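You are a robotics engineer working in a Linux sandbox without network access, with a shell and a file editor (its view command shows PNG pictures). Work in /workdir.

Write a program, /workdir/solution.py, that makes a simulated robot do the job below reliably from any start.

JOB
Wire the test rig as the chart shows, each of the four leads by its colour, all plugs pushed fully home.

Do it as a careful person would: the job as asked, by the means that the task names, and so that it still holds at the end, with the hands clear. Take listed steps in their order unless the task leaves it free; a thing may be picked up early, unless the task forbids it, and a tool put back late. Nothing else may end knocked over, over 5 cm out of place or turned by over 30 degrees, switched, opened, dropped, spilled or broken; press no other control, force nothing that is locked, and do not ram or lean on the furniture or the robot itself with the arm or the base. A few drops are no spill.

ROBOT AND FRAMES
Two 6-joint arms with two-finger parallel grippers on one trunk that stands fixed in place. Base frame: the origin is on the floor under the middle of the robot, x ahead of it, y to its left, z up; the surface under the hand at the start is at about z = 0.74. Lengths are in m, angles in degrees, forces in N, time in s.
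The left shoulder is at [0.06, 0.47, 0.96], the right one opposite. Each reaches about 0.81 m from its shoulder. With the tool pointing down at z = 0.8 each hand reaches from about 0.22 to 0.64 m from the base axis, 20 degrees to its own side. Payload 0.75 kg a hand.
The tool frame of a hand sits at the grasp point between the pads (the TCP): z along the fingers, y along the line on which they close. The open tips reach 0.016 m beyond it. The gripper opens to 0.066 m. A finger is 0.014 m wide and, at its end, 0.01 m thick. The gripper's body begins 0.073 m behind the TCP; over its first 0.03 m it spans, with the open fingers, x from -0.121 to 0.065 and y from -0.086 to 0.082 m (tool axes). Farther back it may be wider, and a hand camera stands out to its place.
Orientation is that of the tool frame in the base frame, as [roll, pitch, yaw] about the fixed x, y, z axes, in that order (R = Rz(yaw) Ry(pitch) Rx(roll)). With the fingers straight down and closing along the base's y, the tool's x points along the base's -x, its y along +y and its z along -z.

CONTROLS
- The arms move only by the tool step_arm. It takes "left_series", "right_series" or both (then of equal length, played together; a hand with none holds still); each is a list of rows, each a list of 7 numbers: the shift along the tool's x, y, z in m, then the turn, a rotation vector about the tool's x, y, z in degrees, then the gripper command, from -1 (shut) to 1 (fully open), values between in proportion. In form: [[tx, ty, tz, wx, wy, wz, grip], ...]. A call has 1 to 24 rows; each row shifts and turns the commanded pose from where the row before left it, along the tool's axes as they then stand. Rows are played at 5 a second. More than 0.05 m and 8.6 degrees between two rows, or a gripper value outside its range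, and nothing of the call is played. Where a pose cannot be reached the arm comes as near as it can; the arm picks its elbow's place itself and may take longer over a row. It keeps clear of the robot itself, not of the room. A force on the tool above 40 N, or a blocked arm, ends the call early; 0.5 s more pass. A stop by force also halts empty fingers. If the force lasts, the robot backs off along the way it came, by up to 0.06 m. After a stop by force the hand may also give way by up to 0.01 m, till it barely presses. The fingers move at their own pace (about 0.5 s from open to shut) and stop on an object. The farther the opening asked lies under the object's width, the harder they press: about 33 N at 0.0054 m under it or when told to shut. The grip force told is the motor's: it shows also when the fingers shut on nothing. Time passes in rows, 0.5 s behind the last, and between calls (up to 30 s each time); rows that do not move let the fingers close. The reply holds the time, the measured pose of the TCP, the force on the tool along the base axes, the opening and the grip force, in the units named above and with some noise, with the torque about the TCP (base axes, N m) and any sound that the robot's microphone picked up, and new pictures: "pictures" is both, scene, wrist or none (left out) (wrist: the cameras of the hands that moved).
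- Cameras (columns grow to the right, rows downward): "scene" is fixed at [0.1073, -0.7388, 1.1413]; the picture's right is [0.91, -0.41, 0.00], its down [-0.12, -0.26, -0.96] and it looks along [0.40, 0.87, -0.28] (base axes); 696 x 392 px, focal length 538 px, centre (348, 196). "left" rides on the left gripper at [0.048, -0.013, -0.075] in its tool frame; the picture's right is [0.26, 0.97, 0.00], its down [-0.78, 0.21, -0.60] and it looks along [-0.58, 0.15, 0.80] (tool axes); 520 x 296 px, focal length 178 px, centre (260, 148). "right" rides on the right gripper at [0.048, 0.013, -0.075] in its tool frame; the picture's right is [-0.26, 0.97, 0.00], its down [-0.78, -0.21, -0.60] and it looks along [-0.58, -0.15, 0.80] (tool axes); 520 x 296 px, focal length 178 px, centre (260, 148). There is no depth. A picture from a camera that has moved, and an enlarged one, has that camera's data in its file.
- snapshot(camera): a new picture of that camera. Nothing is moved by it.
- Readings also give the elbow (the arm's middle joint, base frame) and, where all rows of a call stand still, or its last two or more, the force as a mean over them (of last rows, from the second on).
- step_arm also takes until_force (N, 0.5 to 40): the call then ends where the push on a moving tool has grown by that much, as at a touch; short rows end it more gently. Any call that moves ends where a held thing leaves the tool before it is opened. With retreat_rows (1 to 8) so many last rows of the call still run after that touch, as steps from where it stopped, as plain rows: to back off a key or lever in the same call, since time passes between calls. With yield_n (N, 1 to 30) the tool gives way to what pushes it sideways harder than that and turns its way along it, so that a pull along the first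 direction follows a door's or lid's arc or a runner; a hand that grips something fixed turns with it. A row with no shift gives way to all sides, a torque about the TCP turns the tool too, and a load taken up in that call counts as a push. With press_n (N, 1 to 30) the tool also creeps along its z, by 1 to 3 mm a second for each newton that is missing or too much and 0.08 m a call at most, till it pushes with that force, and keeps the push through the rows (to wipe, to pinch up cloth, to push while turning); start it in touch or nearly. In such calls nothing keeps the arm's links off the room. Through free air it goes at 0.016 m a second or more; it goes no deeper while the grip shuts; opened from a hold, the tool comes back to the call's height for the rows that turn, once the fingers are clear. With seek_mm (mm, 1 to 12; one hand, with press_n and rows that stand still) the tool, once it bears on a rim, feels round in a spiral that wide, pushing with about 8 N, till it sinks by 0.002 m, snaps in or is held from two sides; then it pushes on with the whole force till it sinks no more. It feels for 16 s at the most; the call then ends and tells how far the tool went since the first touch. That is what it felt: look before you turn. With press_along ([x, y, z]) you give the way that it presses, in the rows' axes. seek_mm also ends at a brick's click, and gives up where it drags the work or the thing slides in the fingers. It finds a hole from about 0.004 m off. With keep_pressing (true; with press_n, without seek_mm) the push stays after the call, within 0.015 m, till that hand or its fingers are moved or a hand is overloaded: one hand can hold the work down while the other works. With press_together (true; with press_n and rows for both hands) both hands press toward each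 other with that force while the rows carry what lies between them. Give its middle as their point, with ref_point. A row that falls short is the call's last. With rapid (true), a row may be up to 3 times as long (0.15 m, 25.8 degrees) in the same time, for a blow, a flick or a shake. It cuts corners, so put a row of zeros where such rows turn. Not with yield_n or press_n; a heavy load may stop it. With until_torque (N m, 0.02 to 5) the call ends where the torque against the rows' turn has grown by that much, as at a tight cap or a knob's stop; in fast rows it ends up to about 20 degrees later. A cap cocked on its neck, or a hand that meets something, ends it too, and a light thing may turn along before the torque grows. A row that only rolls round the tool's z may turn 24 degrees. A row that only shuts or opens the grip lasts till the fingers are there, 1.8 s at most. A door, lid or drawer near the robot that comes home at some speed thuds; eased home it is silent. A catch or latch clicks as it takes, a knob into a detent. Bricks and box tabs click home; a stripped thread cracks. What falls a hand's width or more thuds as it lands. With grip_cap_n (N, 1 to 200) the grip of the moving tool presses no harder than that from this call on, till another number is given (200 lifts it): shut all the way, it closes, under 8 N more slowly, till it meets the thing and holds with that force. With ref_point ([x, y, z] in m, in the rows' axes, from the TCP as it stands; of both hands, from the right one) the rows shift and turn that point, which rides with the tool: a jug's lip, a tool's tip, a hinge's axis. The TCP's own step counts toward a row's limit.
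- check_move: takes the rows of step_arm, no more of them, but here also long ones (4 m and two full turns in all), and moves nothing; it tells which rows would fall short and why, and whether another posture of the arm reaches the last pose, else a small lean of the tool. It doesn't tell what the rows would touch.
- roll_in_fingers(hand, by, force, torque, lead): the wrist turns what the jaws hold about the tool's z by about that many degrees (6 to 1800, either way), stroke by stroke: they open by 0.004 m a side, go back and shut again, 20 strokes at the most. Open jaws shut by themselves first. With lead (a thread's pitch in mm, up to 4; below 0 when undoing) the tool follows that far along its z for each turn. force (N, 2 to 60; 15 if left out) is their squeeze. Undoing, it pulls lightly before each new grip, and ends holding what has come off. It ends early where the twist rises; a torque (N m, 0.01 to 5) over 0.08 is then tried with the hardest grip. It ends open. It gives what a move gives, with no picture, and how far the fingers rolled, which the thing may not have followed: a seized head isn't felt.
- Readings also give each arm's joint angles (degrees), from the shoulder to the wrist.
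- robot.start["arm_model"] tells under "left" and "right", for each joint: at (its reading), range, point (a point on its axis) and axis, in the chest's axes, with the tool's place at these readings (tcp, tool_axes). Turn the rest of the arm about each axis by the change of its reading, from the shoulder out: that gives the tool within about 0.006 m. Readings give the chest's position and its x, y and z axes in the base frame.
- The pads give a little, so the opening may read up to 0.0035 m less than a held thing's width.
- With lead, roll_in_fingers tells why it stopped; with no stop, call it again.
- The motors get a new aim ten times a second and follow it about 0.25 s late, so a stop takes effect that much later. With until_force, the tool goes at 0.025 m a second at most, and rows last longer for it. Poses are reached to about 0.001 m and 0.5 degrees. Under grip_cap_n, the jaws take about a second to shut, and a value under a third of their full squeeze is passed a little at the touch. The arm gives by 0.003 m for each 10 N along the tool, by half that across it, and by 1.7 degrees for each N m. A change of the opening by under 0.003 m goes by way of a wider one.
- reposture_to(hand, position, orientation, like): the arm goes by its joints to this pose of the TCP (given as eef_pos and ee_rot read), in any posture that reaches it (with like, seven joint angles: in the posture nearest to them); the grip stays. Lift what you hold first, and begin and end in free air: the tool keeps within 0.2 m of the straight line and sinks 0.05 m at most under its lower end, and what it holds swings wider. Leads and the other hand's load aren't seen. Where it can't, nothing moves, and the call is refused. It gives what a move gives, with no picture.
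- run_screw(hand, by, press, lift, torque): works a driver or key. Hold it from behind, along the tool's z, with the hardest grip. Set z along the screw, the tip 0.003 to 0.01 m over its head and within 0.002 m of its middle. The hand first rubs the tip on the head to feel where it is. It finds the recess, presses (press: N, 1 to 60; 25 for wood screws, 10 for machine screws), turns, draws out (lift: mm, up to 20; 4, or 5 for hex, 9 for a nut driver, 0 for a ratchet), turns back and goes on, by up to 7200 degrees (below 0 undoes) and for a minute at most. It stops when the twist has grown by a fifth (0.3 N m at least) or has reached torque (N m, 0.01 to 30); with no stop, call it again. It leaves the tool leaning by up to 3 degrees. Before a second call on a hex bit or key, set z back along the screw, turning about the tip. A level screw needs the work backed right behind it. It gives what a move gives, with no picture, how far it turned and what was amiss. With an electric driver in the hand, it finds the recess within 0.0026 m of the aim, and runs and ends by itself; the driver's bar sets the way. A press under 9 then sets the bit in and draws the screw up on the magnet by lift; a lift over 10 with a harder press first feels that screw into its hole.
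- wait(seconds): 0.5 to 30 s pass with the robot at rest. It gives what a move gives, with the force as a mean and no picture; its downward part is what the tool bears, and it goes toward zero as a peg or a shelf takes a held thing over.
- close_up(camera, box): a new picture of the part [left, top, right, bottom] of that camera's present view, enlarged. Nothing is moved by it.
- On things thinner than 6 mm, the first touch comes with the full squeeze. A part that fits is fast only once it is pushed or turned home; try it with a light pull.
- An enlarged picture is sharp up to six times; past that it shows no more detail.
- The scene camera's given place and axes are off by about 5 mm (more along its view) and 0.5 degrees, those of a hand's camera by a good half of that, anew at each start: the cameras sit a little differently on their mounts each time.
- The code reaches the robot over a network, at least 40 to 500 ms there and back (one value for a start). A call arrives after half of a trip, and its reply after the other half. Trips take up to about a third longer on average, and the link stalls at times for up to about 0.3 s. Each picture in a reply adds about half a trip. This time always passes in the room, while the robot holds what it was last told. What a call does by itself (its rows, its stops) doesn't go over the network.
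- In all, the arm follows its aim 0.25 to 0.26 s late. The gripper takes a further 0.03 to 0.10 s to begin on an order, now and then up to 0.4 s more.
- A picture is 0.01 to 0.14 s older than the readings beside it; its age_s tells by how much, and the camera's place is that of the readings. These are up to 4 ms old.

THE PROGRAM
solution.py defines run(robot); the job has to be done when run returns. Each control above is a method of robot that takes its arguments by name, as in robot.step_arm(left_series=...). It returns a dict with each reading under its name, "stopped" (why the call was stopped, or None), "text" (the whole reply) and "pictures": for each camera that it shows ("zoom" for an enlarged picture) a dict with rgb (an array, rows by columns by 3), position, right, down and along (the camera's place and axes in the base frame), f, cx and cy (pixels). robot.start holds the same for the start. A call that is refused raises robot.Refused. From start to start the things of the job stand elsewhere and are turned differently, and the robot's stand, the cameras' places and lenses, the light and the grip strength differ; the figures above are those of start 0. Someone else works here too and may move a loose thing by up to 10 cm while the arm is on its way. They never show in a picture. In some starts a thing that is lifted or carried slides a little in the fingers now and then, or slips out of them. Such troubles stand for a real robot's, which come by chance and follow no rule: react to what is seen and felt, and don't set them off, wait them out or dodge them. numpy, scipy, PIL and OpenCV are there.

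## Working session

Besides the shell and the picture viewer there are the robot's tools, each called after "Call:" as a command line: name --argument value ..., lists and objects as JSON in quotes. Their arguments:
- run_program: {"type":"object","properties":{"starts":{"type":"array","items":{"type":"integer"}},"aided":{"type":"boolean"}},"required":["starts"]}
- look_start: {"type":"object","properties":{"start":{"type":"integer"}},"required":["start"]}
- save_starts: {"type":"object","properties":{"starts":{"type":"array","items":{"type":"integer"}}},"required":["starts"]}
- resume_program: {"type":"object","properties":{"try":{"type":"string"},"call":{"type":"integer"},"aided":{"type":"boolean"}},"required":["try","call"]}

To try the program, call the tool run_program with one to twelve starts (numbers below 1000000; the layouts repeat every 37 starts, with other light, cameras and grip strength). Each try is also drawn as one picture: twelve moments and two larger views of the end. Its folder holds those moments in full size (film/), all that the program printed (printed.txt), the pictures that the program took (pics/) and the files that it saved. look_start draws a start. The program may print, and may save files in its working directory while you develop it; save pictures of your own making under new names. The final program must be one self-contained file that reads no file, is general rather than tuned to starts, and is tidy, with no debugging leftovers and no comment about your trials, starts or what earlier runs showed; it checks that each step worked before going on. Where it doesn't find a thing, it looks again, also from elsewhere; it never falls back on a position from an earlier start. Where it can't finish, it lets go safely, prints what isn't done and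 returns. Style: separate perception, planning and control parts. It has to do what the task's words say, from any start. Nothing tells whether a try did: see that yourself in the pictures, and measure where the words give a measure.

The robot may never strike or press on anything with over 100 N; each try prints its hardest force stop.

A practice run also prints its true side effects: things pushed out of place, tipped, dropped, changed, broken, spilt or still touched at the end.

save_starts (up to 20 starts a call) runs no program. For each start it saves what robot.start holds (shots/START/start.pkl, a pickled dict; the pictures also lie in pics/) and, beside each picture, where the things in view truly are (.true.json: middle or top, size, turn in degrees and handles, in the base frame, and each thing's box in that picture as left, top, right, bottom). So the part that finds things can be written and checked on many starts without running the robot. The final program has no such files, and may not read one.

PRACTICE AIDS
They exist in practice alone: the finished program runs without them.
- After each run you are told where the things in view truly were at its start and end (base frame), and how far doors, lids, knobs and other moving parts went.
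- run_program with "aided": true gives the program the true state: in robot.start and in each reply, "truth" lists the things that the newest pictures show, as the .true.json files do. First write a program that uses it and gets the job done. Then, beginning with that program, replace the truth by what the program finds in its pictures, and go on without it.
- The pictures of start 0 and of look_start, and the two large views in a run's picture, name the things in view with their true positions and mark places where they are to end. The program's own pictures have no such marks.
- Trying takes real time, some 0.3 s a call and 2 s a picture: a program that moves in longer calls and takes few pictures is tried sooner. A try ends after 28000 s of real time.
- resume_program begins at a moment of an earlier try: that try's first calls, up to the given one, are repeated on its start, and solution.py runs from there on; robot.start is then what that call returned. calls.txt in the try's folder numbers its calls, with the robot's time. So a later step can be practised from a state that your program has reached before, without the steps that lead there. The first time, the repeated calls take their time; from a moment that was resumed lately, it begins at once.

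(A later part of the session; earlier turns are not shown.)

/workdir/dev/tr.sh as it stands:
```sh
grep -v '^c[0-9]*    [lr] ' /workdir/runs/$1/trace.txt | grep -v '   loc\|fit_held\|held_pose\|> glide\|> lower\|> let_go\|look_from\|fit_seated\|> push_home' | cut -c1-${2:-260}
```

```bash
cd /workdir; sh dev/tr.sh 037_start245 | head -150
```

```text
c0 mount left True [ 46.4 -13.3 -75.7]
c0 mount right True [ 49.5  10.7 -74.5]
c4 = loose_plugs -> [bb(-114.0,18.9,4.6 y15 p0.2 r-0) s0.88 room20/20, rb(-121.5,129.0,4.6 y17 p0.1 r-0) s0.81 room20/20, rb(-102.8,67.0,4.6 y18 p0.1 r0) s0.78 room20/20]
c7 = loose_plugs -> [bb(-115.0,23.9,4.7 y13 p0.0 r-0) s0.98 room20/20, bb(-100.1,-40.1,4.6 y13 p0.1 r0) s0.96 room20/20, rb(-121.4,134.8,4.6 y16 p0.2 r-0) s0.88 room20/20, rb(-103.2,71.7,4.6 y16 p0.2 r0) s0.86 room20/20]
c10 = loose_plugs -> [bb(-99.4,-36.9,4.7 y11 p0.1 r-0) s0.82 room20/20]
c10 = choose_move -> [rb(-121.4,134.8,4.6 y16 p0.2 r-0) s0.88 room20/20, BOOT JIG +, False]
c10 = plan -> grasp left lean5 back19 ease9
c13 = loose_plugs -> [rb(-121.0,129.8,5.0 y17 p-0.2 r-2) s0.89 room20/20]
c13 = look_closer -> rb(-121.0,129.8,5.0 y17 p-0.2 r-2) s0.89 room20/20
c13 = plan -> grasp left lean5 back19 ease9
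c13 > pick left rb(-121.0,129.8,5.0 y17 p-0.2 r-2) s0.89 room20/20 (-19.0,0.0,11.9 y180 p5.0 r180) [., ., ., .]
c13 = plan_entry -> [0.0000, [0.0200, 0.0200]]
c23 > insert left BOOT JIG +
c38 = in_line -> True
c41 = push_home -> True
c47 = loose_plugs -> [bb(-114.5,20.7,4.5 y14 p0.2 r-0) s0.96 room20/20, bb(-99.6,-41.9,4.5 y14 p0.2 r0) s0.94 room20/20, rb(-99.7,49.2,4.6 y-42 p0.1 r-0) s0.81 room20/20]
c47 = choose_move -> [rb(-99.7,49.2,4.6 y-42 p0.1 r-0) s0.81 room20/20, DC SUPPLY +, False]
c47 = plan -> grasp left lean5 back19 ease9
c50 = loose_plugs -> [rb(-100.2,48.5,5.0 y-42 p-0.2 r-2) s0.92 room20/20]
c50 = look_closer -> rb(-100.2,48.5,5.0 y-42 p-0.2 r-2) s0.92 room20/20
c50 = plan -> grasp left lean5 back19 ease9
c50 > pick left rb(-100.2,48.5,5.0 y-42 p-0.2 r-2) s0.92 room20/20 (-19.0,0.0,11.9 y180 p5.0 r180) [., ., ., ., .]
c50 = plan_entry -> [0.0000, [0.0200, 0.0200]]
c61 > insert left DC SUPPLY +
c78 = in_line -> True
c82 = push_home -> True
c89 = loose_plugs -> [bb(-114.8,21.0,4.5 y14 p0.2 r-0) s0.97 room20/20, bb(-99.8,-41.6,4.6 y14 p0.2 r0) s0.96 room20/20]
c89 = choose_move -> [bb(-114.8,21.0,4.5 y14 p0.2 r-0) s0.97 room20/20, BOOT JIG -, False]
c89 = plan -> grasp left lean15 back19 ease11
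c92 = loose_plugs -> [bb(-114.3,22.2,5.0 y13 p-0.2 r-2) s0.93 room20/20]
c92 = look_closer -> bb(-114.3,22.2,5.0 y13 p-0.2 r-2) s0.93 room20/20
c92 = plan -> grasp left lean15 back19 ease11
c92 > pick left bb(-114.3,22.2,5.0 y13 p-0.2 r-2) s0.93 room20/20 (-19.0,0.0,12.6 y180 p15.0 r180) [., ., ., ., ., .]
c92 = plan_entry -> [0.0000, [0.0200, 0.0200]]
c104 > insert left BOOT JIG -
c118 = in_line -> True
c121 = push_home -> True
c127 = loose_plugs -> [bb(-100.5,-52.5,4.5 y-45 p0.2 r-0) s0.89 room20/20]
c127 = choose_move -> [bb(-100.5,-52.5,4.5 y-45 p0.2 r-0) s0.89 room20/20, DC SUPPLY -, False]
c127 = plan -> grasp left lean10 back19 ease10
c130 = loose_plugs -> [bb(-100.1,-53.6,4.9 y-45 p-0.1 r-2) s0.85 room20/20]
c130 = look_closer -> bb(-100.1,-53.6,4.9 y-45 p-0.1 r-2) s0.85 room20/20
c130 = plan -> grasp left lean10 back19 ease10
c130 > pick left bb(-100.1,-53.6,4.9 y-45 p-0.1 r-2) s0.85 room20/20 (-19.0,0.0,12.3 y180 p10.0 r180) [., ., ., ., ., ., .]
c130 = plan_entry -> [0.0000, [0.0200, 0.0200]]
c143 > insert left DC SUPPLY -
c159 = in_line -> True
c163 = push_home -> True
c170 = loose_plugs -> []
c170 = choose_move -> None
c173 = loose_plugs -> []
c173 = choose_move -> None
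c177 = loose_plugs -> []
c177 = choose_move -> None
c181 = loose_plugs -> []
c181 = choose_move -> None
c185 = loose_plugs -> []
c185 = choose_move -> None
c189 = loose_plugs -> []
c189 = choose_move -> None
c193 = loose_plugs -> [on(-15.8,-248.1,3.3 y-1 p0.1 r-0) s0.90 room20/20, ow(-15.4,-185.5,4.0 y-1 p0.1 r-1) s0.82 room20/20]
c193 = choose_move -> [on(-15.8,-248.1,3.3 y-1 p0.1 r-0) s0.90 room20/20, PHONE PORT, False]
c193 = plan -> grasp right lean25 back19 ease12
c196 = loose_plugs -> [on(-15.7,-248.7,3.1 y-1 p0.6 r0) s1.00 room20/20, ow(-13.5,-245.9,4.0 y4 p0.1 r0) s0.56 room20/20]
c196 = look_closer -> on(-15.7,-248.7,3.1 y-1 p0.6 r0) s1.00 room20/20
c196 = plan -> grasp right lean25 back19 ease12
c196 > pick right on(-15.7,-248.7,3.1 y-1 p0.6 r0) s1.00 room20/20 (-19.0,0.0,14.1 y180 p25.0 r180) [., ., ., ., ., ., ., .]
c196 = plan_entry -> [0.0000, [0.0200, 0.0200]]
c208 > insert right PHONE PORT
c228 = in_line -> True
c231 = push_home -> True
c236 = loose_plugs -> [wn(-110.0,-173.2,3.2 y-8 p0.0 r-0) s0.98 room20/8, ww(-101.9,-109.2,4.0 y-7 p0.0 r-0) s0.96 room20/20, ow(-14.6,-184.0,4.0 y-1 p0.1 r0) s0.95 room20/20, wn(-100.2,-109.9,3.3 y-8 p0.0 r-0) s0.70 room20/20]
c236 = choose_move -> [ww(-101.9,-109.2,4.0 y-7 p0.0 r-0) s0.96 room20/20, DC SUPPLY USB, False]
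c236 = plan -> grasp left lean25 back19 ease11
c240 = loose_plugs -> []
c240 !! look_closer the plug is not where it was seen
c244 = loose_plugs -> []
c244 = choose_move -> None
c247 = loose_plugs -> []
c247 = choose_move -> None
c251 = loose_plugs -> []
c251 = choose_move -> None
c255 = loose_plugs -> []
c255 = choose_move -> None
c258 = loose_plugs -> []
c258 = choose_move -> None
c261 = loose_plugs -> []
c261 = choose_move -> None
c266 = loose_plugs -> [ow(-15.4,-183.6,4.1 y-0 p0.1 r-0) s0.88 room20/20]
c266 = choose_move -> [ow(-15.4,-183.6,4.1 y-0 p0.1 r-0) s0.88 room20/20, METER OUT, False]
c266 = plan -> grasp left lean25 back19 ease11
c271 = loose_plugs -> []
c271 !! look_closer the plug is not where it was seen
c276 = loose_plugs -> []
c276 = choose_move -> None
c279 = loose_plugs -> []
c279 = choose_move -> None
c283 = loose_plugs -> []
c283 = choose_move -> None
c287 = loose_plugs -> []
c287 = choose_move -> None
c291 = loose_plugs -> []
c291 = choose_move -> None
c295 = loose_plugs -> []
c295 = choose_move -> None
c300 = loose_plugs -> [ow(-15.3,-183.9,4.1 y-0 p0.1 r-0) s0.85 room20/20]
c300 = choose_move -> [ow(-15.3,-183.9,4.1 y-0 p0.1 r-0) s0.85 room20/20, METER OUT, False]
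c300 = plan -> grasp left lean25 back19 ease11
c305 = loose_plugs -> []
c305 !! look_closer the plug is not where it was seen
c310 = loose_plugs -> []
c310 = choose_move -> None
c313 = loose_plugs -> []
c313 = choose_move -> None
c317 = loose_plugs -> []
c317 = choose_move -> None
c321 = loose_plugs -> []
c321 = choose_move -> None
c325 = loose_plugs -> []
c325 = choose_move -> None
c328 = loose_plugs -> []
c328 = choose_move -> None
c332 = loose_plugs -> [ow(-15.4,-183.5,3.9 y-0 p0.2 r-0) s0.93 room20/20]
c332 = choose_move -> [ow(-15.4,-183.5,3.9 y-0 p0.2 r-0) s0.93 room20/20, METER OUT, False]
c332 = plan_drag -> grasp left lean25 back19 ease11 oc(-54.5,-183.0,2.2 y-0 p-0.0 r0) s1.00 room20/20 to (-109.1,-173.0,2.3 y0 p-0.0 r0)
c332 = plan -> grasp left lean25 back19 ease11 oc(-54.5,-183.0,2.2 y-0 p-0.0 r0) s1.00 room20/20 to (-109.1,-173.0,2.3 y0 p-0.0 r0)
c336 > pick left oc(-54.5,-183.0,2.2 y-0 p-0.0 r0) s1.00 room20/20 (-19.0,0.0,15.3 y180 p25.0 r180) [., ., ., ., ., ., ., ., .]
c336 = plan_entry -> [0.0000, [0.0200, 0.0200]]
c351 > drag left (-109.1,-173.0,2.3 y0 p-0.0 r0)
c365 = loose_plugs -> []
c365 = choose_move -> None
c368 = loose_plugs -> []
c368 = choose_move -> None
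c372 = loose_plugs -> []
c372 = choose_move -> None
c376 = loose_plugs -> []
c376 = choose_move -> None
c380 = loose_plugs -> []
c380 = choose_move -> None
c384 = loose_plugs -> []
c384 = choose_move -> None
c388 = loose_plugs -> []
c388 = choose_move -> None
c393 = loose_plugs -> []
c393 = choose_move -> None
c397 = loose_plugs -> []
c397 = choose_move -> None
c400 = loose_plugs -> []
c400 = choose_move -> None
c404 = loose_plugs -> []
```

```bash
cd /workdir; wc -l dev/src/*.py; cat dev/src/z_job.py
```

```text
   89 dev/src/a_geometry.py
  161 dev/src/b_models.py
  142 dev/src/c_fit.py
   89 dev/src/d_silhouette.py
  236 dev/src/e_plugs.py
  118 dev/src/k_kinematics.py
  234 dev/src/l_plan.py
  146 dev/src/m_arm.py
  109 dev/src/n_eye.py
  234 dev/src/o_hand.py
  236 dev/src/z_job.py
 1794 total
# ======================================================================================
# The job
# ======================================================================================

class Job:
    """Keeps track of the plugs and works through the chart."""

    FIRST_VIEWS = [(-0.11, 0.16), (-0.11, -0.04), (-0.11, -0.23)]
    MORE_VIEWS = [(x, y) for x in (-0.06, -0.18) for y in (0.3, 0.17, 0.04, -0.09, -0.22, -0.35)]
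    TRIES = 10
    ROUNDS = 5
    PLAY = 0.001

    def __init__(self, robot):
        self.robot, self.hands = robot, [Hand(robot, side) for side in HANDS]
        self.sightings, self.missed, self.plugged, self.home, self.cleared = [], [], [], [], []
        self.failures, self.reaches, self.setbacks, self.reseated = Counter(), Counter(), Counter(), Counter()

    @property
    def empty(self):
        return [name for name in SOCKETS if name not in self.plugged]

    @property
    def wanted(self):
        return [name for name in self.empty if self.failures[name] < self.TRIES]

    @property
    def seen(self):
        return likeliest(self.sightings, self.empty)

    def use(self, hand):
        for other in self.hands:
            if other is not hand:
                other.park()
        return hand

    def look_down(self, x, y, height):
        """Bring a hand's camera over a place."""
        view = plan_view(self.hands, x, y, height)
        self.use(view.hand).look_from(view.pose)
        return view.hand.eye

    def looks_for_rig(self):
        """The rig by the scene camera, again with the hands out of its way, then roughly by each hand's camera."""
        yield find_rig(Picture(self.robot.start["pictures"]["scene"])), False
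        self.use(None)
        for _ in range(2):
            yield find_rig(Picture(self.robot.snapshot(camera="scene")["pictures"]["scene"])), False
        for y, hand in product((0.05, -0.05, 0.15), self.hands):
            self.use(hand).go(plan_view([hand], 0.44, y, 0.22).pose)
            yield hand.eye.search_rig(), True

    def locate_rig(self):
        for rig, rough in self.looks_for_rig():
            if rig is not None:
                for hand in self.hands:
                    hand.arm.calibration = Calibration(hand.arm.kinematics, rig, rough)
                return
        raise Trouble("the test rig does not show")

    def survey(self, x, y):
        """Look at the mat round a place and bring the list of loose plugs up to date."""
        eye = self.look_down(x, y, 0.2)
        picture = eye.close((x - 0.01, y, 0), 2)
        found = eye.loose_plugs(picture, self.empty, self.plugged)
        self.sightings = ([plug for plug in self.sightings if not in_view(picture, eye.pose, plug)]
                          + [plug for plug in found if plug.score > SURE or self.misses(plug) < 2])

    def misses(self, plug):
        """How often a plug that was seen here did not show from just above."""
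        return sum(alike(plug, other) for other in self.missed)

    def next_move(self):
        """What to do next; looks all over the mat while no plug is known."""
        for place in [None] + self.MORE_VIEWS:
            if place:
                self.attempt(None, self.survey, *place)
            move = choose_move(self.seen, self.wanted, self.plugged, self.failures, self.cleared)
            if move:
                return move
        return None

    def plan(self, hands, plug, name, aside):
        """A grasp that takes a plug to its socket, or else to a better place, by its cable if need be."""
        others = [other for other in self.seen if other.colour != plug.colour or apart(other, plug) > 0.008]
        covered = (plug.score > SURE and self.misses(plug)
                   or plug.fouled and any(overhang(plug, other) > 0.6 for other in self.plugged))
        snagged = self.reaches[name] % 3 == 0 or covered and self.failures[name] < 5
        return (snagged and plan_drag(hands, plug, name, others, self.plugged)
                or not aside and plan_connection(hands, plug, name, self.plugged)
                or plan_relay(hands, self.hands, plug, name, others, self.plugged)
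                or plan_drag(hands, plug, name, others, self.plugged))

    def reach_for(self, grasp):
        if not grasp:
            raise Trouble("no hand reaches the plug")
        self.use(grasp.hand).hover(grasp.handle, grasp.grip)
        return grasp

    def look_closer(self, eye, plug, setback):
        """The plug as it shows from just above, set back by what earlier grips on it fell short."""
        names = [name for name in CHART[plug.colour] if name in self.empty]
        found = eye.loose_plugs(eye.close(spine(plug)[3], 3), names, self.plugged, plug)
        if not found or found[0].kind != plug.kind:
            self.missed.append(plug)
            raise Trouble("the plug is not where it was seen")
        cable = max(found[0].cable, plug.cable, key=len)
        return found[0]._replace(pose=found[0].pose @ frame((-setback, 0, 0)), cable=cable)

    def connect(self, plug, name, aside):
        self.cleared += [name] * aside
        self.reaches[name] += 1
        grasp = self.reach_for(self.plan(self.hands, plug, name, aside))
        if grasp.handle is plug:
            plug = self.look_closer(grasp.hand.eye, plug, self.setbacks[name])
            grasp = self.plan([grasp.hand], plug, name, aside)
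            if not grasp or grasp.handle is not plug:
                grasp = self.reach_for(self.plan(self.hands, plug, name, aside))
        self.carry_out(grasp, name)

    def tug(self, name):
        """Draw back the lead of a plug that does not show, so that the plug comes down on the open mat."""
        for twin in set(CHART[COLOUR_OF[name]]) & set(self.plugged):
            y = np.mean([socket_pose(end)[1, 3] for end in (name, twin, twin)])
            lead = self.look_down(-0.11, y, 0.2).lead_from(twin)
            self.carry_out(self.reach_for(plan_tug(self.hands, lead, self.plugged)), name)

    def carry_out(self, grasp, name):
        hand = grasp.hand
        try:
            hand.pick(grasp.handle, grasp.grip, obstacles(self.plugged))
            self.reaches[name] = 0
            if grasp.handle.fouled:
                hand.unhook(obstacles(self.plugged))
            if grasp.place is None:
                hand.insert(name)
                self.plugged.append(name)
            else:
                (hand.drag if grasp.handle.kind == "cable" else hand.lay_down)(grasp.place)
                self.failures[name] += 0.5
        finally:
            self.setbacks[name] = np.clip(self.setbacks[name] + hand.shortfall, 0, 0.006)
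            self.free(hand, name)

    def free(self, hand, name):
        """Leave the hand empty and clear; a plug that is not in its socket goes back on the mat."""
        try:
            if hand.held and name not in self.plugged and hand.arm.opening > 0.002:
                hand.draw_back(name)
                plug = hand.held._replace(pose=hand.arm.pose @ hand.held.pose)
                others = [other for other in self.seen if other.colour != plug.colour]
                places = resting_places(plug, name, others, socket_pose(name)[1, 3])
                hand.lay_down(max(places[:10], key=lambda place: hand.arm.margin(place.pose @ hand.grip) > 0).pose)
        finally:
            hand.let_go()

    def attempt(self, name, step, *arguments):
        """Do a step for a socket, and count it as a failure if it, or a fit to one of its pictures, breaks down."""
        try:
            step(*arguments)
        except (Trouble, ValueError, cv2.error) as trouble:
            self.failures[name] += 1
            print(f"{name or 'Looking round'}: {trouble}")

    def connect_all(self):
        while self.wanted:
            move = self.next_move()
            if move is None:
                break
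            plug, name, _ = move
            twins = [other for other in self.seen if other.colour == plug.colour and other is not plug]
            self.attempt(name, self.connect, *move)
            if self.wanted:
                x, y, _ = spine(twins[0] if twins and name in self.plugged else plug)[6]
                self.sightings = [other for other in self.sightings if other.colour != plug.colour]
                self.attempt(None, self.survey, np.clip(x, -0.14, -0.09), y)

    def reseat(self, name, out):
        """Push home a plug that may stand out of its socket; if one push has not helped, take it out again."""
        plug = Plug(COLOUR_OF[name], SOCKETS[name].kind, moved(socket_pose(name), (-out, 0, 0)))
        self.plugged.remove(name)
        grasp = plan_grasp(self.hands, plug, [socket_pose(name)], obstacles(self.plugged))
        if grasp is None:
            raise Trouble("no hand reaches the plug")
        hand = self.use(grasp.hand)
        hand.hover(plug._replace(pose=raised(plug.pose, -0.025)), grasp.grip)
        try:
            hand.pick(plug, grasp.grip, obstacles(self.plugged), on_mat=False)
            self.reseated[name] += 1
            if self.reseated[name] != 2:
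                self.plugged.append(name)
                hand.push_home(name, snapped=out < 0.003)
        finally:
            self.free(hand, name)

    def is_home(self, name, out):
        """A plug that was pushed again may be hidden, or seem to stand out by the pictures' error."""
        if self.reseated[name]:
            return out is None or out < 1.5 * self.PLAY
        return out is not None and out < self.PLAY

    def inspect(self):
        """Look at every socket, and push in each plug that is not seen to be home."""
        gaps = {}
        for device, (y, *_) in DEVICES.items():
            names = [name for name, socket in SOCKETS.items() if socket.device == device]
            gaps.update(self.look_down(0.045, y * MM, 0.15).gaps(names))
        self.plugged = [name for name, out in gaps.items() if out is not None or name in self.plugged]
        self.home = [name for name in self.plugged if self.is_home(name, gaps[name])]
        for name in [name for name in self.plugged if name not in self.home]:
            self.attempt(name, self.reseat, name, gaps[name] or 0.0)

    def work(self):
        self.locate_rig()
        for place in self.FIRST_VIEWS:
            self.attempt(None, self.survey, *place)
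        for _ in range(self.ROUNDS):
            self.connect_all()
            unseen = self.wanted
            self.attempt(None, self.inspect)
            if not self.wanted and self.home == self.plugged:
                return
            for name in [name for name in unseen if name in self.wanted]:
                self.attempt(name, self.tug, name)
        self.connect_all()


def run(robot):
    job = Job(robot)
    try:
        job.work()
        job.use(None)
    except Trouble as trouble:
        print(f"Stopped: {trouble}")
    missing = [name for name in SOCKETS if name not in job.home]
    print("Not done: " + ", ".join(missing) if missing else "All eight plugs are home.")
```

```bash
cd /workdir; cat dev/src/n_eye.py; cat dev/src/k_kinematics.py; cat dev/src/c_fit.py
```

```text
# ======================================================================================
# Control: the camera on a hand
# ======================================================================================

class Eye:
    """Takes a hand's pictures and keeps its arm's calibration true by them."""

    REACHES = (0.05, 0.04, 0.03, 0.02, 0.012, 0.007, 0.004)

    def __init__(self, arm):
        picture = Picture(arm.robot.start["pictures"][arm.side])
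        self.arm, self.gains, self.located = arm, 1.0, False
        self.size, self.focal, self.centre = picture.size, picture.focal, picture.centre
        self.mount, self.mount_known = inverse(arm.reading) @ picture.given_pose, False
        self.find_mount(picture)

    @property
    def pose(self):
        return self.arm.pose @ self.mount

    def find_mount(self, picture):
        fit = fit_mount(picture, self.mount, self.arm.opening)
        if fit.share > 0.7:
            self.mount, self.mount_known = inverse(fit.pose), True

    def mask(self, picture, on_tool=(), in_rig=(), margin=0.012):
        solids = [carry(inverse(self.mount), solid) for solid in on_tool]
        picture.hide(solids + [carry(inverse(self.pose), solid) for solid in in_rig], margin)

    def close(self, point, zoom):
        """An enlarged picture round a point of the rig's frame."""
        point, half = carry(inverse(self.pose), point), self.size / zoom / 2
        middle = np.clip(point[:2] / point[2] * self.focal + self.centre, half, self.size - half)
        box = np.round(np.r_[middle - half, middle + half]).astype(int).tolist()
        return Picture(self.arm.call("close_up", camera=self.arm.side, box=box)["pictures"]["zoom"], self.gains)

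    def look(self, carried=()):
        """Take a picture and correct the arm's calibration by it. Returns whether the rig showed."""
        self.arm.play([self.arm.aim], pictures="wrist")
        picture = Picture(self.arm.reply["pictures"][self.arm.side], self.gains)
        if not self.mount_known and self.arm.opening > 0.05:
            self.find_mount(picture)
        on_tool = finger_solids(self.arm.opening) + list(carried)
        found = self.located and self.locate(picture, on_tool, False) or self.locate(picture, on_tool, True)
        self.located |= found
        mat = mat_colour(picture, self.pose)
        if mat is not None:
            self.gains = self.gains * MAT / mat
        return found

    def search_rig(self):
        """The rig's pose in the base frame, with nothing known of it before; or None."""
        arm, before = self.arm, self.arm.calibration
        picture = Picture(arm.call("snapshot", camera=arm.side)["pictures"][arm.side])
        self.mask(picture, finger_solids(arm.opening))
        rig = guess_rig(picture)
        arm.calibration = Calibration(arm.kinematics, rig, rough=True)
        found = self.locate(picture, finger_solids(arm.opening), True)
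        arm.calibration = before
        return rig if found else None

    def locate(self, picture, on_tool, search):
        """Fit the rig to a picture, or to an enlarged one if that is too soft, and take in what that tells."""
        def fit_rig(picture, reaches, start):
            return fit_pose(picture, lambda *_: RIG_MARKS, pivot, guess, doubt, reaches, start)

        arm, guess, start = self.arm, inverse(self.pose), None
        pivot, doubt = guess @ frame(arm.pose[:3, 3]), arm.calibration.uncertainty(arm.reading)
        self.mask(picture, on_tool)
        if search:
            turns = grid(*[np.arange(-9, 9.1, 1.5) * DEG] * 3)
            poses = np.array([pivot @ frame(rotation=turn(vector)) @ inverse(pivot) @ guess for vector in turns])
            start = poses[edge_scores(picture, poses, RIG_MARKS, 2.5).argmax()]
        fit = fit_rig(picture, self.REACHES, start)
        if 0.35 < fit.share < 0.8 and fit.count > 30:
            shown = picture.shows(picture.project(carry(fit.pose, RIG_MARKS.point)))
            enlarged = self.close(np.median(RIG_MARKS.point[shown], 0), 2)
            self.mask(enlarged, on_tool)
            fit = max(fit, fit_rig(enlarged, self.REACHES[2:], fit.pose), key=lambda fit: fit.count)
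        found = fit.share > 0.55 and fit.count > 50
        if found:
            arm.calibration.update(arm.reading, inverse(self.mount @ fit.pose), fit.covariance)
        return found

    def loose_plugs(self, picture, names, plugged, near=None):
        self.mask(picture, finger_solids(self.arm.opening), obstacles(plugged), 0.006)
        return find_plugs(picture, self.pose, names, near)

    def lead_from(self, name):
        picture = self.close(socket_pose(name)[:3, 3] * (0, 1, 0) - (0.14, 0, 0), 1.3)
        self.mask(picture, finger_solids(self.arm.opening), DEVICE_SOLIDS, 0.006)
        return trace_lead(picture, self.pose, name)

    def held_pose(self, plug):
        """The pose on the tool of a plug that was last known to be held as `plug`, or None."""
        picture = self.close((self.arm.pose @ plug.pose @ middle_of(plug.kind))[:3, 3], 3)
        nearer_finger = finger_solids(self.arm.opening)[int(self.mount[1, 3] < 0)::2]
        self.mask(picture, nearer_finger, margin=0.002)
        fits = [fit_held(picture, inverse(self.mount) @ plug.pose, plug.kind, plug.colour, False)]
        if fits[0].share < 0.85:
            fits.append(fit_held(picture, inverse(self.mount) @ plug.pose, plug.kind, plug.colour, True))
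        best = max(fits, key=lambda fit: fit.share)
        return self.mount @ best.pose if best.share > 0.6 else None

    def gaps(self, names):
        """How far the plugs in these neighbouring sockets stand out from home; None for an empty socket."""
        picture = self.close(np.mean([socket_pose(name)[:3, 3] for name in names], 0) - (0.015, 0, 0), 3)
        self.mask(picture, finger_solids(self.arm.opening), margin=0.004)
        return {name: fit_seated(picture, self.pose, name) for name in names}
# ======================================================================================
# Planning: what an arm can reach, and where it truly is
# ======================================================================================

MOVING_JOINTS = [0, 1, 3, 4, 5, 6]
FINGERS_DOWN = np.diag([-1.0, 1.0, -1.0])


def tool_axes(yaw, lean):
    """Fingers down, leaning forward by `lean` along the heading `yaw`."""
    return turn((0, 0, yaw)) @ turn((0, -lean, 0)) @ FINGERS_DOWN


def angle_about(axis, start, end):
    start, end = start - axis * (start @ axis), end - axis * (end @ axis)
    return np.arctan2(axis @ np.cross(start, end), start @ end)


class Kinematics:
    def __init__(self, start, side):
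        model, chest = start["arm_model"][side], np.array([0, 0, start["chest position"][2]])
        self.rest, self.limits = (np.array(model[key])[MOVING_JOINTS] * DEG for key in ("at", "range"))
        self.points = np.array(model["point"])[MOVING_JOINTS] + chest
        self.axes = unit(np.array(model["axis"])[MOVING_JOINTS])
        self.tool = square_frame(model["tcp"] + chest, np.array(model["tool_axes"]).T)

    def chain(self, joints):
        """The tool's pose and Jacobian at these joint angles."""
        pose, axes, points = np.eye(4), [], []
        for axis, point, angle in zip(self.axes, self.points, joints - self.rest):
            axes.append(pose[:3, :3] @ axis)
            points.append(carry(pose, point))
            rotation = turn(axis * angle)
            pose = pose @ frame(point - rotation @ point, rotation)
        pose = pose @ self.tool
        return pose, np.c_[np.cross(axes, pose[:3, 3] - points), axes].T

    def joints(self, pose):
        """Joint angles for a tool pose, elbow up and wrist unflipped; None beyond the arm's length."""
        shoulder, elbow, wrist = self.points[[1, 2, 4]]
        axes, change = self.axes, np.zeros(6)
        reach = carry(pose @ inverse(self.tool), wrist) - shoulder
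        upper, fore = elbow - shoulder, wrist - elbow
        bend = (reach @ reach - upper @ upper - fore @ fore) / (2 * np.linalg.norm(upper) * np.linalg.norm(fore))
        if abs(bend) > 1:
            return None
        change[0] = angle_about(axes[0], wrist - shoulder, reach)
        change[2] = np.arccos(bend) - angle_about(axes[2], upper, fore)
        swing, fold = turn(axes[0] * change[0]), turn(axes[2] * change[2])
        change[1] = angle_about(axes[1], upper + fold @ fore, swing.T @ reach)
        left = (swing @ turn(axes[1] * change[1]) @ fold).T @ pose[:3, :3] @ self.tool[:3, :3].T
        pointing = self.tool[:3, 2]
        change[3] = angle_about(axes[3], pointing, left @ pointing)
        change[4] = np.arccos(np.clip(left @ pointing @ unit(fore), -1, 1)) - np.arccos(pointing @ unit(fore))
        left = (turn(axes[3] * change[3]) @ turn(axes[4] * change[4])).T @ left
        change[5] = angle_about(axes[5], axes[4], left @ axes[4])
        return wrap(self.rest + change)

    def margin(self, pose):
        """How far a pose is from joint limits, a straight elbow and a straight or flipped wrist, as an angle."""
        joints = self.joints(pose)
        if joints is None:
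            return -1.0
        return min((joints - self.limits[:, 0]).min(), (self.limits[:, 1] - joints).min(),
                   joints[2] - 12 * DEG, joints[4] - 12 * DEG, 115 * DEG - abs(joints[3]))


class Calibration:
    """Kalman estimate of where the tool truly is in the rig's frame, given its reading.

    States: six joint offsets, the error of the rig's place and heading, and a six-vector
    for what is left, which fades as the tool travels. A `rough` rig pose is trusted less.
    """
    LEFTOVER = spread(1.5, 0.7) ** 2

    def __init__(self, kinematics, rig, rough=False):
        self.kinematics, self.rig = kinematics, rig
        self.state, self.last = np.zeros(16), None
        offsets = np.array([0.8, 1, 1, 2.2, 2.2, 2.2]) * DEG
        place, yaw = (20 * MM, 4 * DEG) if rough else (10 * MM, 0.7 * DEG)
        self.covariance = np.diag(np.r_[offsets, place, place, 3 * MM, yaw, np.sqrt(self.LEFTOVER)] ** 2)

    def memory(self, reading):
        if self.last is None:
            return 0.0
        return 0.9 * np.exp(-np.linalg.norm(gap(reading, self.last) / spread(200, 40)))

    def effect(self, reading):
        joints = self.kinematics.joints(reading)
        jacobian = self.kinematics.chain(self.kinematics.rest if joints is None else joints)[1]
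        about_rig = np.r_[np.cross((0, 0, 1), reading[:3, 3] - self.rig[:3, 3]), 0, 0, 1]
        return np.c_[jacobian, np.eye(6)[:, :3], about_rig, np.eye(6)]

    def forecast(self, reading):
        kept = np.r_[np.ones(10), np.full(6, self.memory(reading))]
        fresh = np.diag(np.r_[np.zeros(10), self.LEFTOVER] * (1 - kept ** 2))
        return self.state * kept, self.covariance * np.outer(kept, kept) + fresh

    def true_pose(self, reading):
        return inverse(self.rig) @ moved(reading, self.effect(reading) @ self.forecast(reading)[0])

    def uncertainty(self, reading):
        effect = self.effect(reading)
        return effect @ self.forecast(reading)[1] @ effect.T

    def reading_for(self, pose, rounds=3):
        reading = self.rig @ pose
        for _ in range(rounds):
            reading = moved(reading, gap(self.rig @ pose, self.rig @ self.true_pose(reading)))
        return reading

    def update(self, reading, pose, remaining):
        """Take in a pose that was fitted with `uncertainty` as its prior; `remaining` is the fit's covariance."""
        effect, before = self.effect(reading), self.uncertainty(reading)
        state, covariance = self.forecast(reading)
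        gain = covariance @ effect.T @ np.linalg.inv(before)
        self.state = state + gain @ (gap(self.rig @ pose, reading) - effect @ state)
        self.covariance, self.last = covariance - gain @ (before - remaining) @ gain.T, reading
# ======================================================================================
# Perception: pictures, and fitting a model's edges to them
# ======================================================================================

class Picture:
    """A colour-balanced picture. Points are given in the camera's frame."""

    def __init__(self, data, gains=1.0):
        self.rgb = (np.asarray(data["rgb"], np.float32) * gains).astype(np.float32)
        self.focal, self.centre = data["f"], np.array([data["cx"], data["cy"]])
        self.given_pose = square_frame(data["position"], np.array([data["right"], data["down"], data["along"]]).T)
        self.size = np.array(self.rgb.shape[1::-1])
        self.hidden = np.zeros(self.rgb.shape[:2], np.float32)

    def project(self, points):
        return points[..., :2] / np.maximum(points[..., 2:], 1e-3) * self.focal + self.centre

    def outline(self, points):
        return cv2.convexHull(np.round(self.project(points).clip(-9999, 9999) - 0.5).astype(np.int32))

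    def hide(self, solids, margin):
        """Set aside what lies behind these convex solids."""
        self.hidden[:] = 0
        for corners in solids:
            outline = self.outline(corners)
            cv2.fillConvexPoly(self.hidden, outline, 1)
            cv2.polylines(self.hidden, [outline], True, 1, max(1, int(2 * margin * self.focal)))

    def shows(self, pixels):
        return sample(self.hidden, pixels, 1) < 0.01


def sample(image, pixels, outside=0):
    """Bilinear values of an image at pixel places of any shape."""
    places = np.asarray(pixels, np.float32).reshape(-1, 2) - 0.5
    count = len(places)
    places = np.concatenate([places, np.zeros((1024 - count % 1024, 2), np.float32)]).reshape(-1, 1024, 2)
    values = cv2.remap(image, places, None, cv2.INTER_LINEAR, borderValue=(outside,) * 4)
    return values.reshape(-1, *image.shape[2:])[:count].reshape(pixels.shape[:-1] + image.shape[2:])


def mark_pixels(picture, pose, marks):
    """Pixel, unit normal and half width in the picture of each mark of a model at `pose`."""
    pixels = picture.project(carry(pose, marks.point))
    along = unit(picture.project(carry(pose, marks.point + 1e-5 * marks.along)) - pixels)
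    normal = along[:, ::-1] * (1, -1)
    scale = ((picture.project(carry(pose, marks.point + 1e-5 * marks.side)) - pixels) * normal).sum(1) / 1e-5
    return pixels, normal * np.where(scale < 0, -1, 1)[:, None], np.abs(scale) * marks.width / 2


def find_marks(picture, pose, marks, reach):
    """Search across each mark for its edge. Returns the marks in view, their pixels, normals and weights."""
    pixels, normal, half = mark_pixels(picture, pose, marks)
    seen = picture.shows(pixels + 2 * normal) & picture.shows(pixels - 2 * normal)
    narrow_search = reach <= np.maximum(2.5, 2.2 * MM * picture.focal / carry(pose, marks.point)[:, 2])
    seen &= (marks.width == 0) | (half > 0.15) & narrow_search
    marks, pixels, normal, half = pick(marks, seen), pixels[seen], normal[seen], np.maximum(half[seen], 1)
    step = max(0.5, reach / 16)
    offsets = np.arange(-reach - step, reach + 1.5 * step, step)
    smooth = cv2.GaussianBlur(picture.rgb, (0, 0), 0.6)
    along = normal[:, None, ::-1] * (1, -1)

    def colour(shift):
        places = pixels[:, None] + (offsets + shift)[..., None] * normal[:, None]
        return sum(sample(smooth, places + k * along, np.nan) for k in (-1, 0, 1)) / 3

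    def rise(shift):
        change = colour(shift + 1) - colour(shift - 1)
        return np.where(marks.tint.any(1)[:, None], (change * marks.tint[:, None]).sum(-1), np.abs(change).mean(-1))

    up, down = rise(-half[:, None]), -rise(half[:, None])
    response = np.where(marks.width[:, None] > 0, up + down - 0.6 * np.abs(up - down), rise(0))
    response = np.nan_to_num(response) * picture.shows(pixels[:, None] + offsets[:, None] * normal[:, None])
    inner = response[:, 1:-1]
    peaks = np.where((inner >= response[:, :-2]) & (inner > response[:, 2:]), inner.clip(0), 0)
    best = (np.sqrt(peaks) * (1 - 0.5 * (offsets[1:-1] / reach) ** 2)).argmax(1)
    rows = np.arange(len(best))
    before, top, after = (response[rows, best + k] for k in range(3))
    offset = offsets[best + 1] + step * np.clip(0.5 * (before - after) / (before - 2 * top + after - 1e-6), -1, 1)
    return marks, pixels + offset[:, None] * normal, normal, np.clip((peaks[rows, best] - 4) / 12, 0, 1)


Fit = namedtuple("Fit", "pose share count covariance")


def fit_pose(picture, model, pivot, guess, doubt, reaches, start=None):
    """Pose of a model in the camera's frame.

    The model may differ from `guess` by shifts and turns in the frame `pivot`; `doubt` is
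    their spread or covariance. `model(picture, pose)` gives its marks, `reaches` the search
    widths as angles.
    """
    base = inverse(pivot) @ guess
    change = np.eye(4) if start is None else inverse(pivot) @ start @ inverse(base)
    prior = np.linalg.inv(doubt if doubt.ndim == 2 else np.diag(doubt ** 2))
    noise = 0.8 + picture.focal / 500
    for reach in reaches:
        pose, pixels = pivot @ change @ base, max(2.0, reach * picture.focal)
        marks, target, normal, weight = find_marks(picture, pose, model(picture, pose), pixels)
        for _ in range(4):
            local = carry(change @ base, marks.point)
            points = carry(pivot, local)
            miss = ((target - picture.project(points)) * normal).sum(1)
            slope = np.c_[normal, -(normal * points[:, :2]).sum(1) / points[:, 2]]
            slope = slope * picture.focal / points[:, 2:] @ pivot[:3, :3]
            rows = np.c_[slope, np.cross(local - change[:3, 3], slope)]
            trust = weight / (1 + (miss / (0.3 * pixels)) ** 2) ** 2 / max(noise, 0.5 * pixels) ** 2
            matrix = prior + rows.T * trust @ rows
            change = moved(change, np.linalg.solve(matrix, rows.T * trust @ miss - prior @ gap(change, np.eye(4))))
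    pose, matched = pivot @ change @ base, ((np.abs(miss) < 0.8 * noise) & (weight > 0.2)).sum()
    return Fit(square_frame(pose[:3, 3], pose[:3, :3]), matched / max(len(miss), 1), matched, np.linalg.inv(matrix))


def edge_scores(picture, poses, marks, blur):
    """How well the step edges among the marks agree with the picture, for each of many poses."""
    marks = pick(marks, marks.width == 0)
    smooth = cv2.GaussianBlur(picture.rgb, (0, 0), blur)
    normal = mark_pixels(picture, poses[len(poses) // 2], marks)[1] * 1.5 * blur
    scores = []
    for chunk in np.array_split(poses, 1 + len(poses) // 400):
        pixels = picture.project(marks.point @ chunk[:, :3, :3].transpose(0, 2, 1) + chunk[:, None, :3, 3])
        inner, outer = ((sample(smooth, pixels + sign * normal, np.nan) * marks.tint).sum(-1) for sign in (-1, 1))
        contrast = np.nan_to_num((outer - inner) / (np.abs(outer) + np.abs(inner) + 30)).clip(-0.35, 0.35)
        scores.append((contrast * picture.shows(pixels)).mean(1) / 0.35)
    return np.concatenate(scores)


def guess_rig(picture):
    """The pose on the bench, in the base frame, at which the rig agrees best with a picture."""
    places = grid(np.arange(0.36, 0.68, 0.005), np.arange(-0.2, 0.42, 0.008), np.arange(-8, 9, 4) * DEG)
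    poses = np.array([flat(x, y, BENCH_Z, yaw) for x, y, yaw in places])
    scores = edge_scores(picture, inverse(picture.given_pose) @ poses, pick(RIG_MARKS, slice(0, None, 3)), 2.0)
    return poses[scores.argmax()]


def find_rig(picture):
    """The rig's pose in the base frame from the scene camera, or None."""
    guess = inverse(picture.given_pose) @ guess_rig(picture)
    fit = fit_pose(picture, lambda *_: RIG_MARKS, guess, guess, spread((15, 15, 6), (0.5, 0.5, 4)),
                   (0.012, 0.008, 0.005, 0.003))
    rig = picture.given_pose @ fit.pose
    return flat(rig[0, 3], rig[1, 3], BENCH_Z, heading(rig)) if fit.share > 0.3 else None
```

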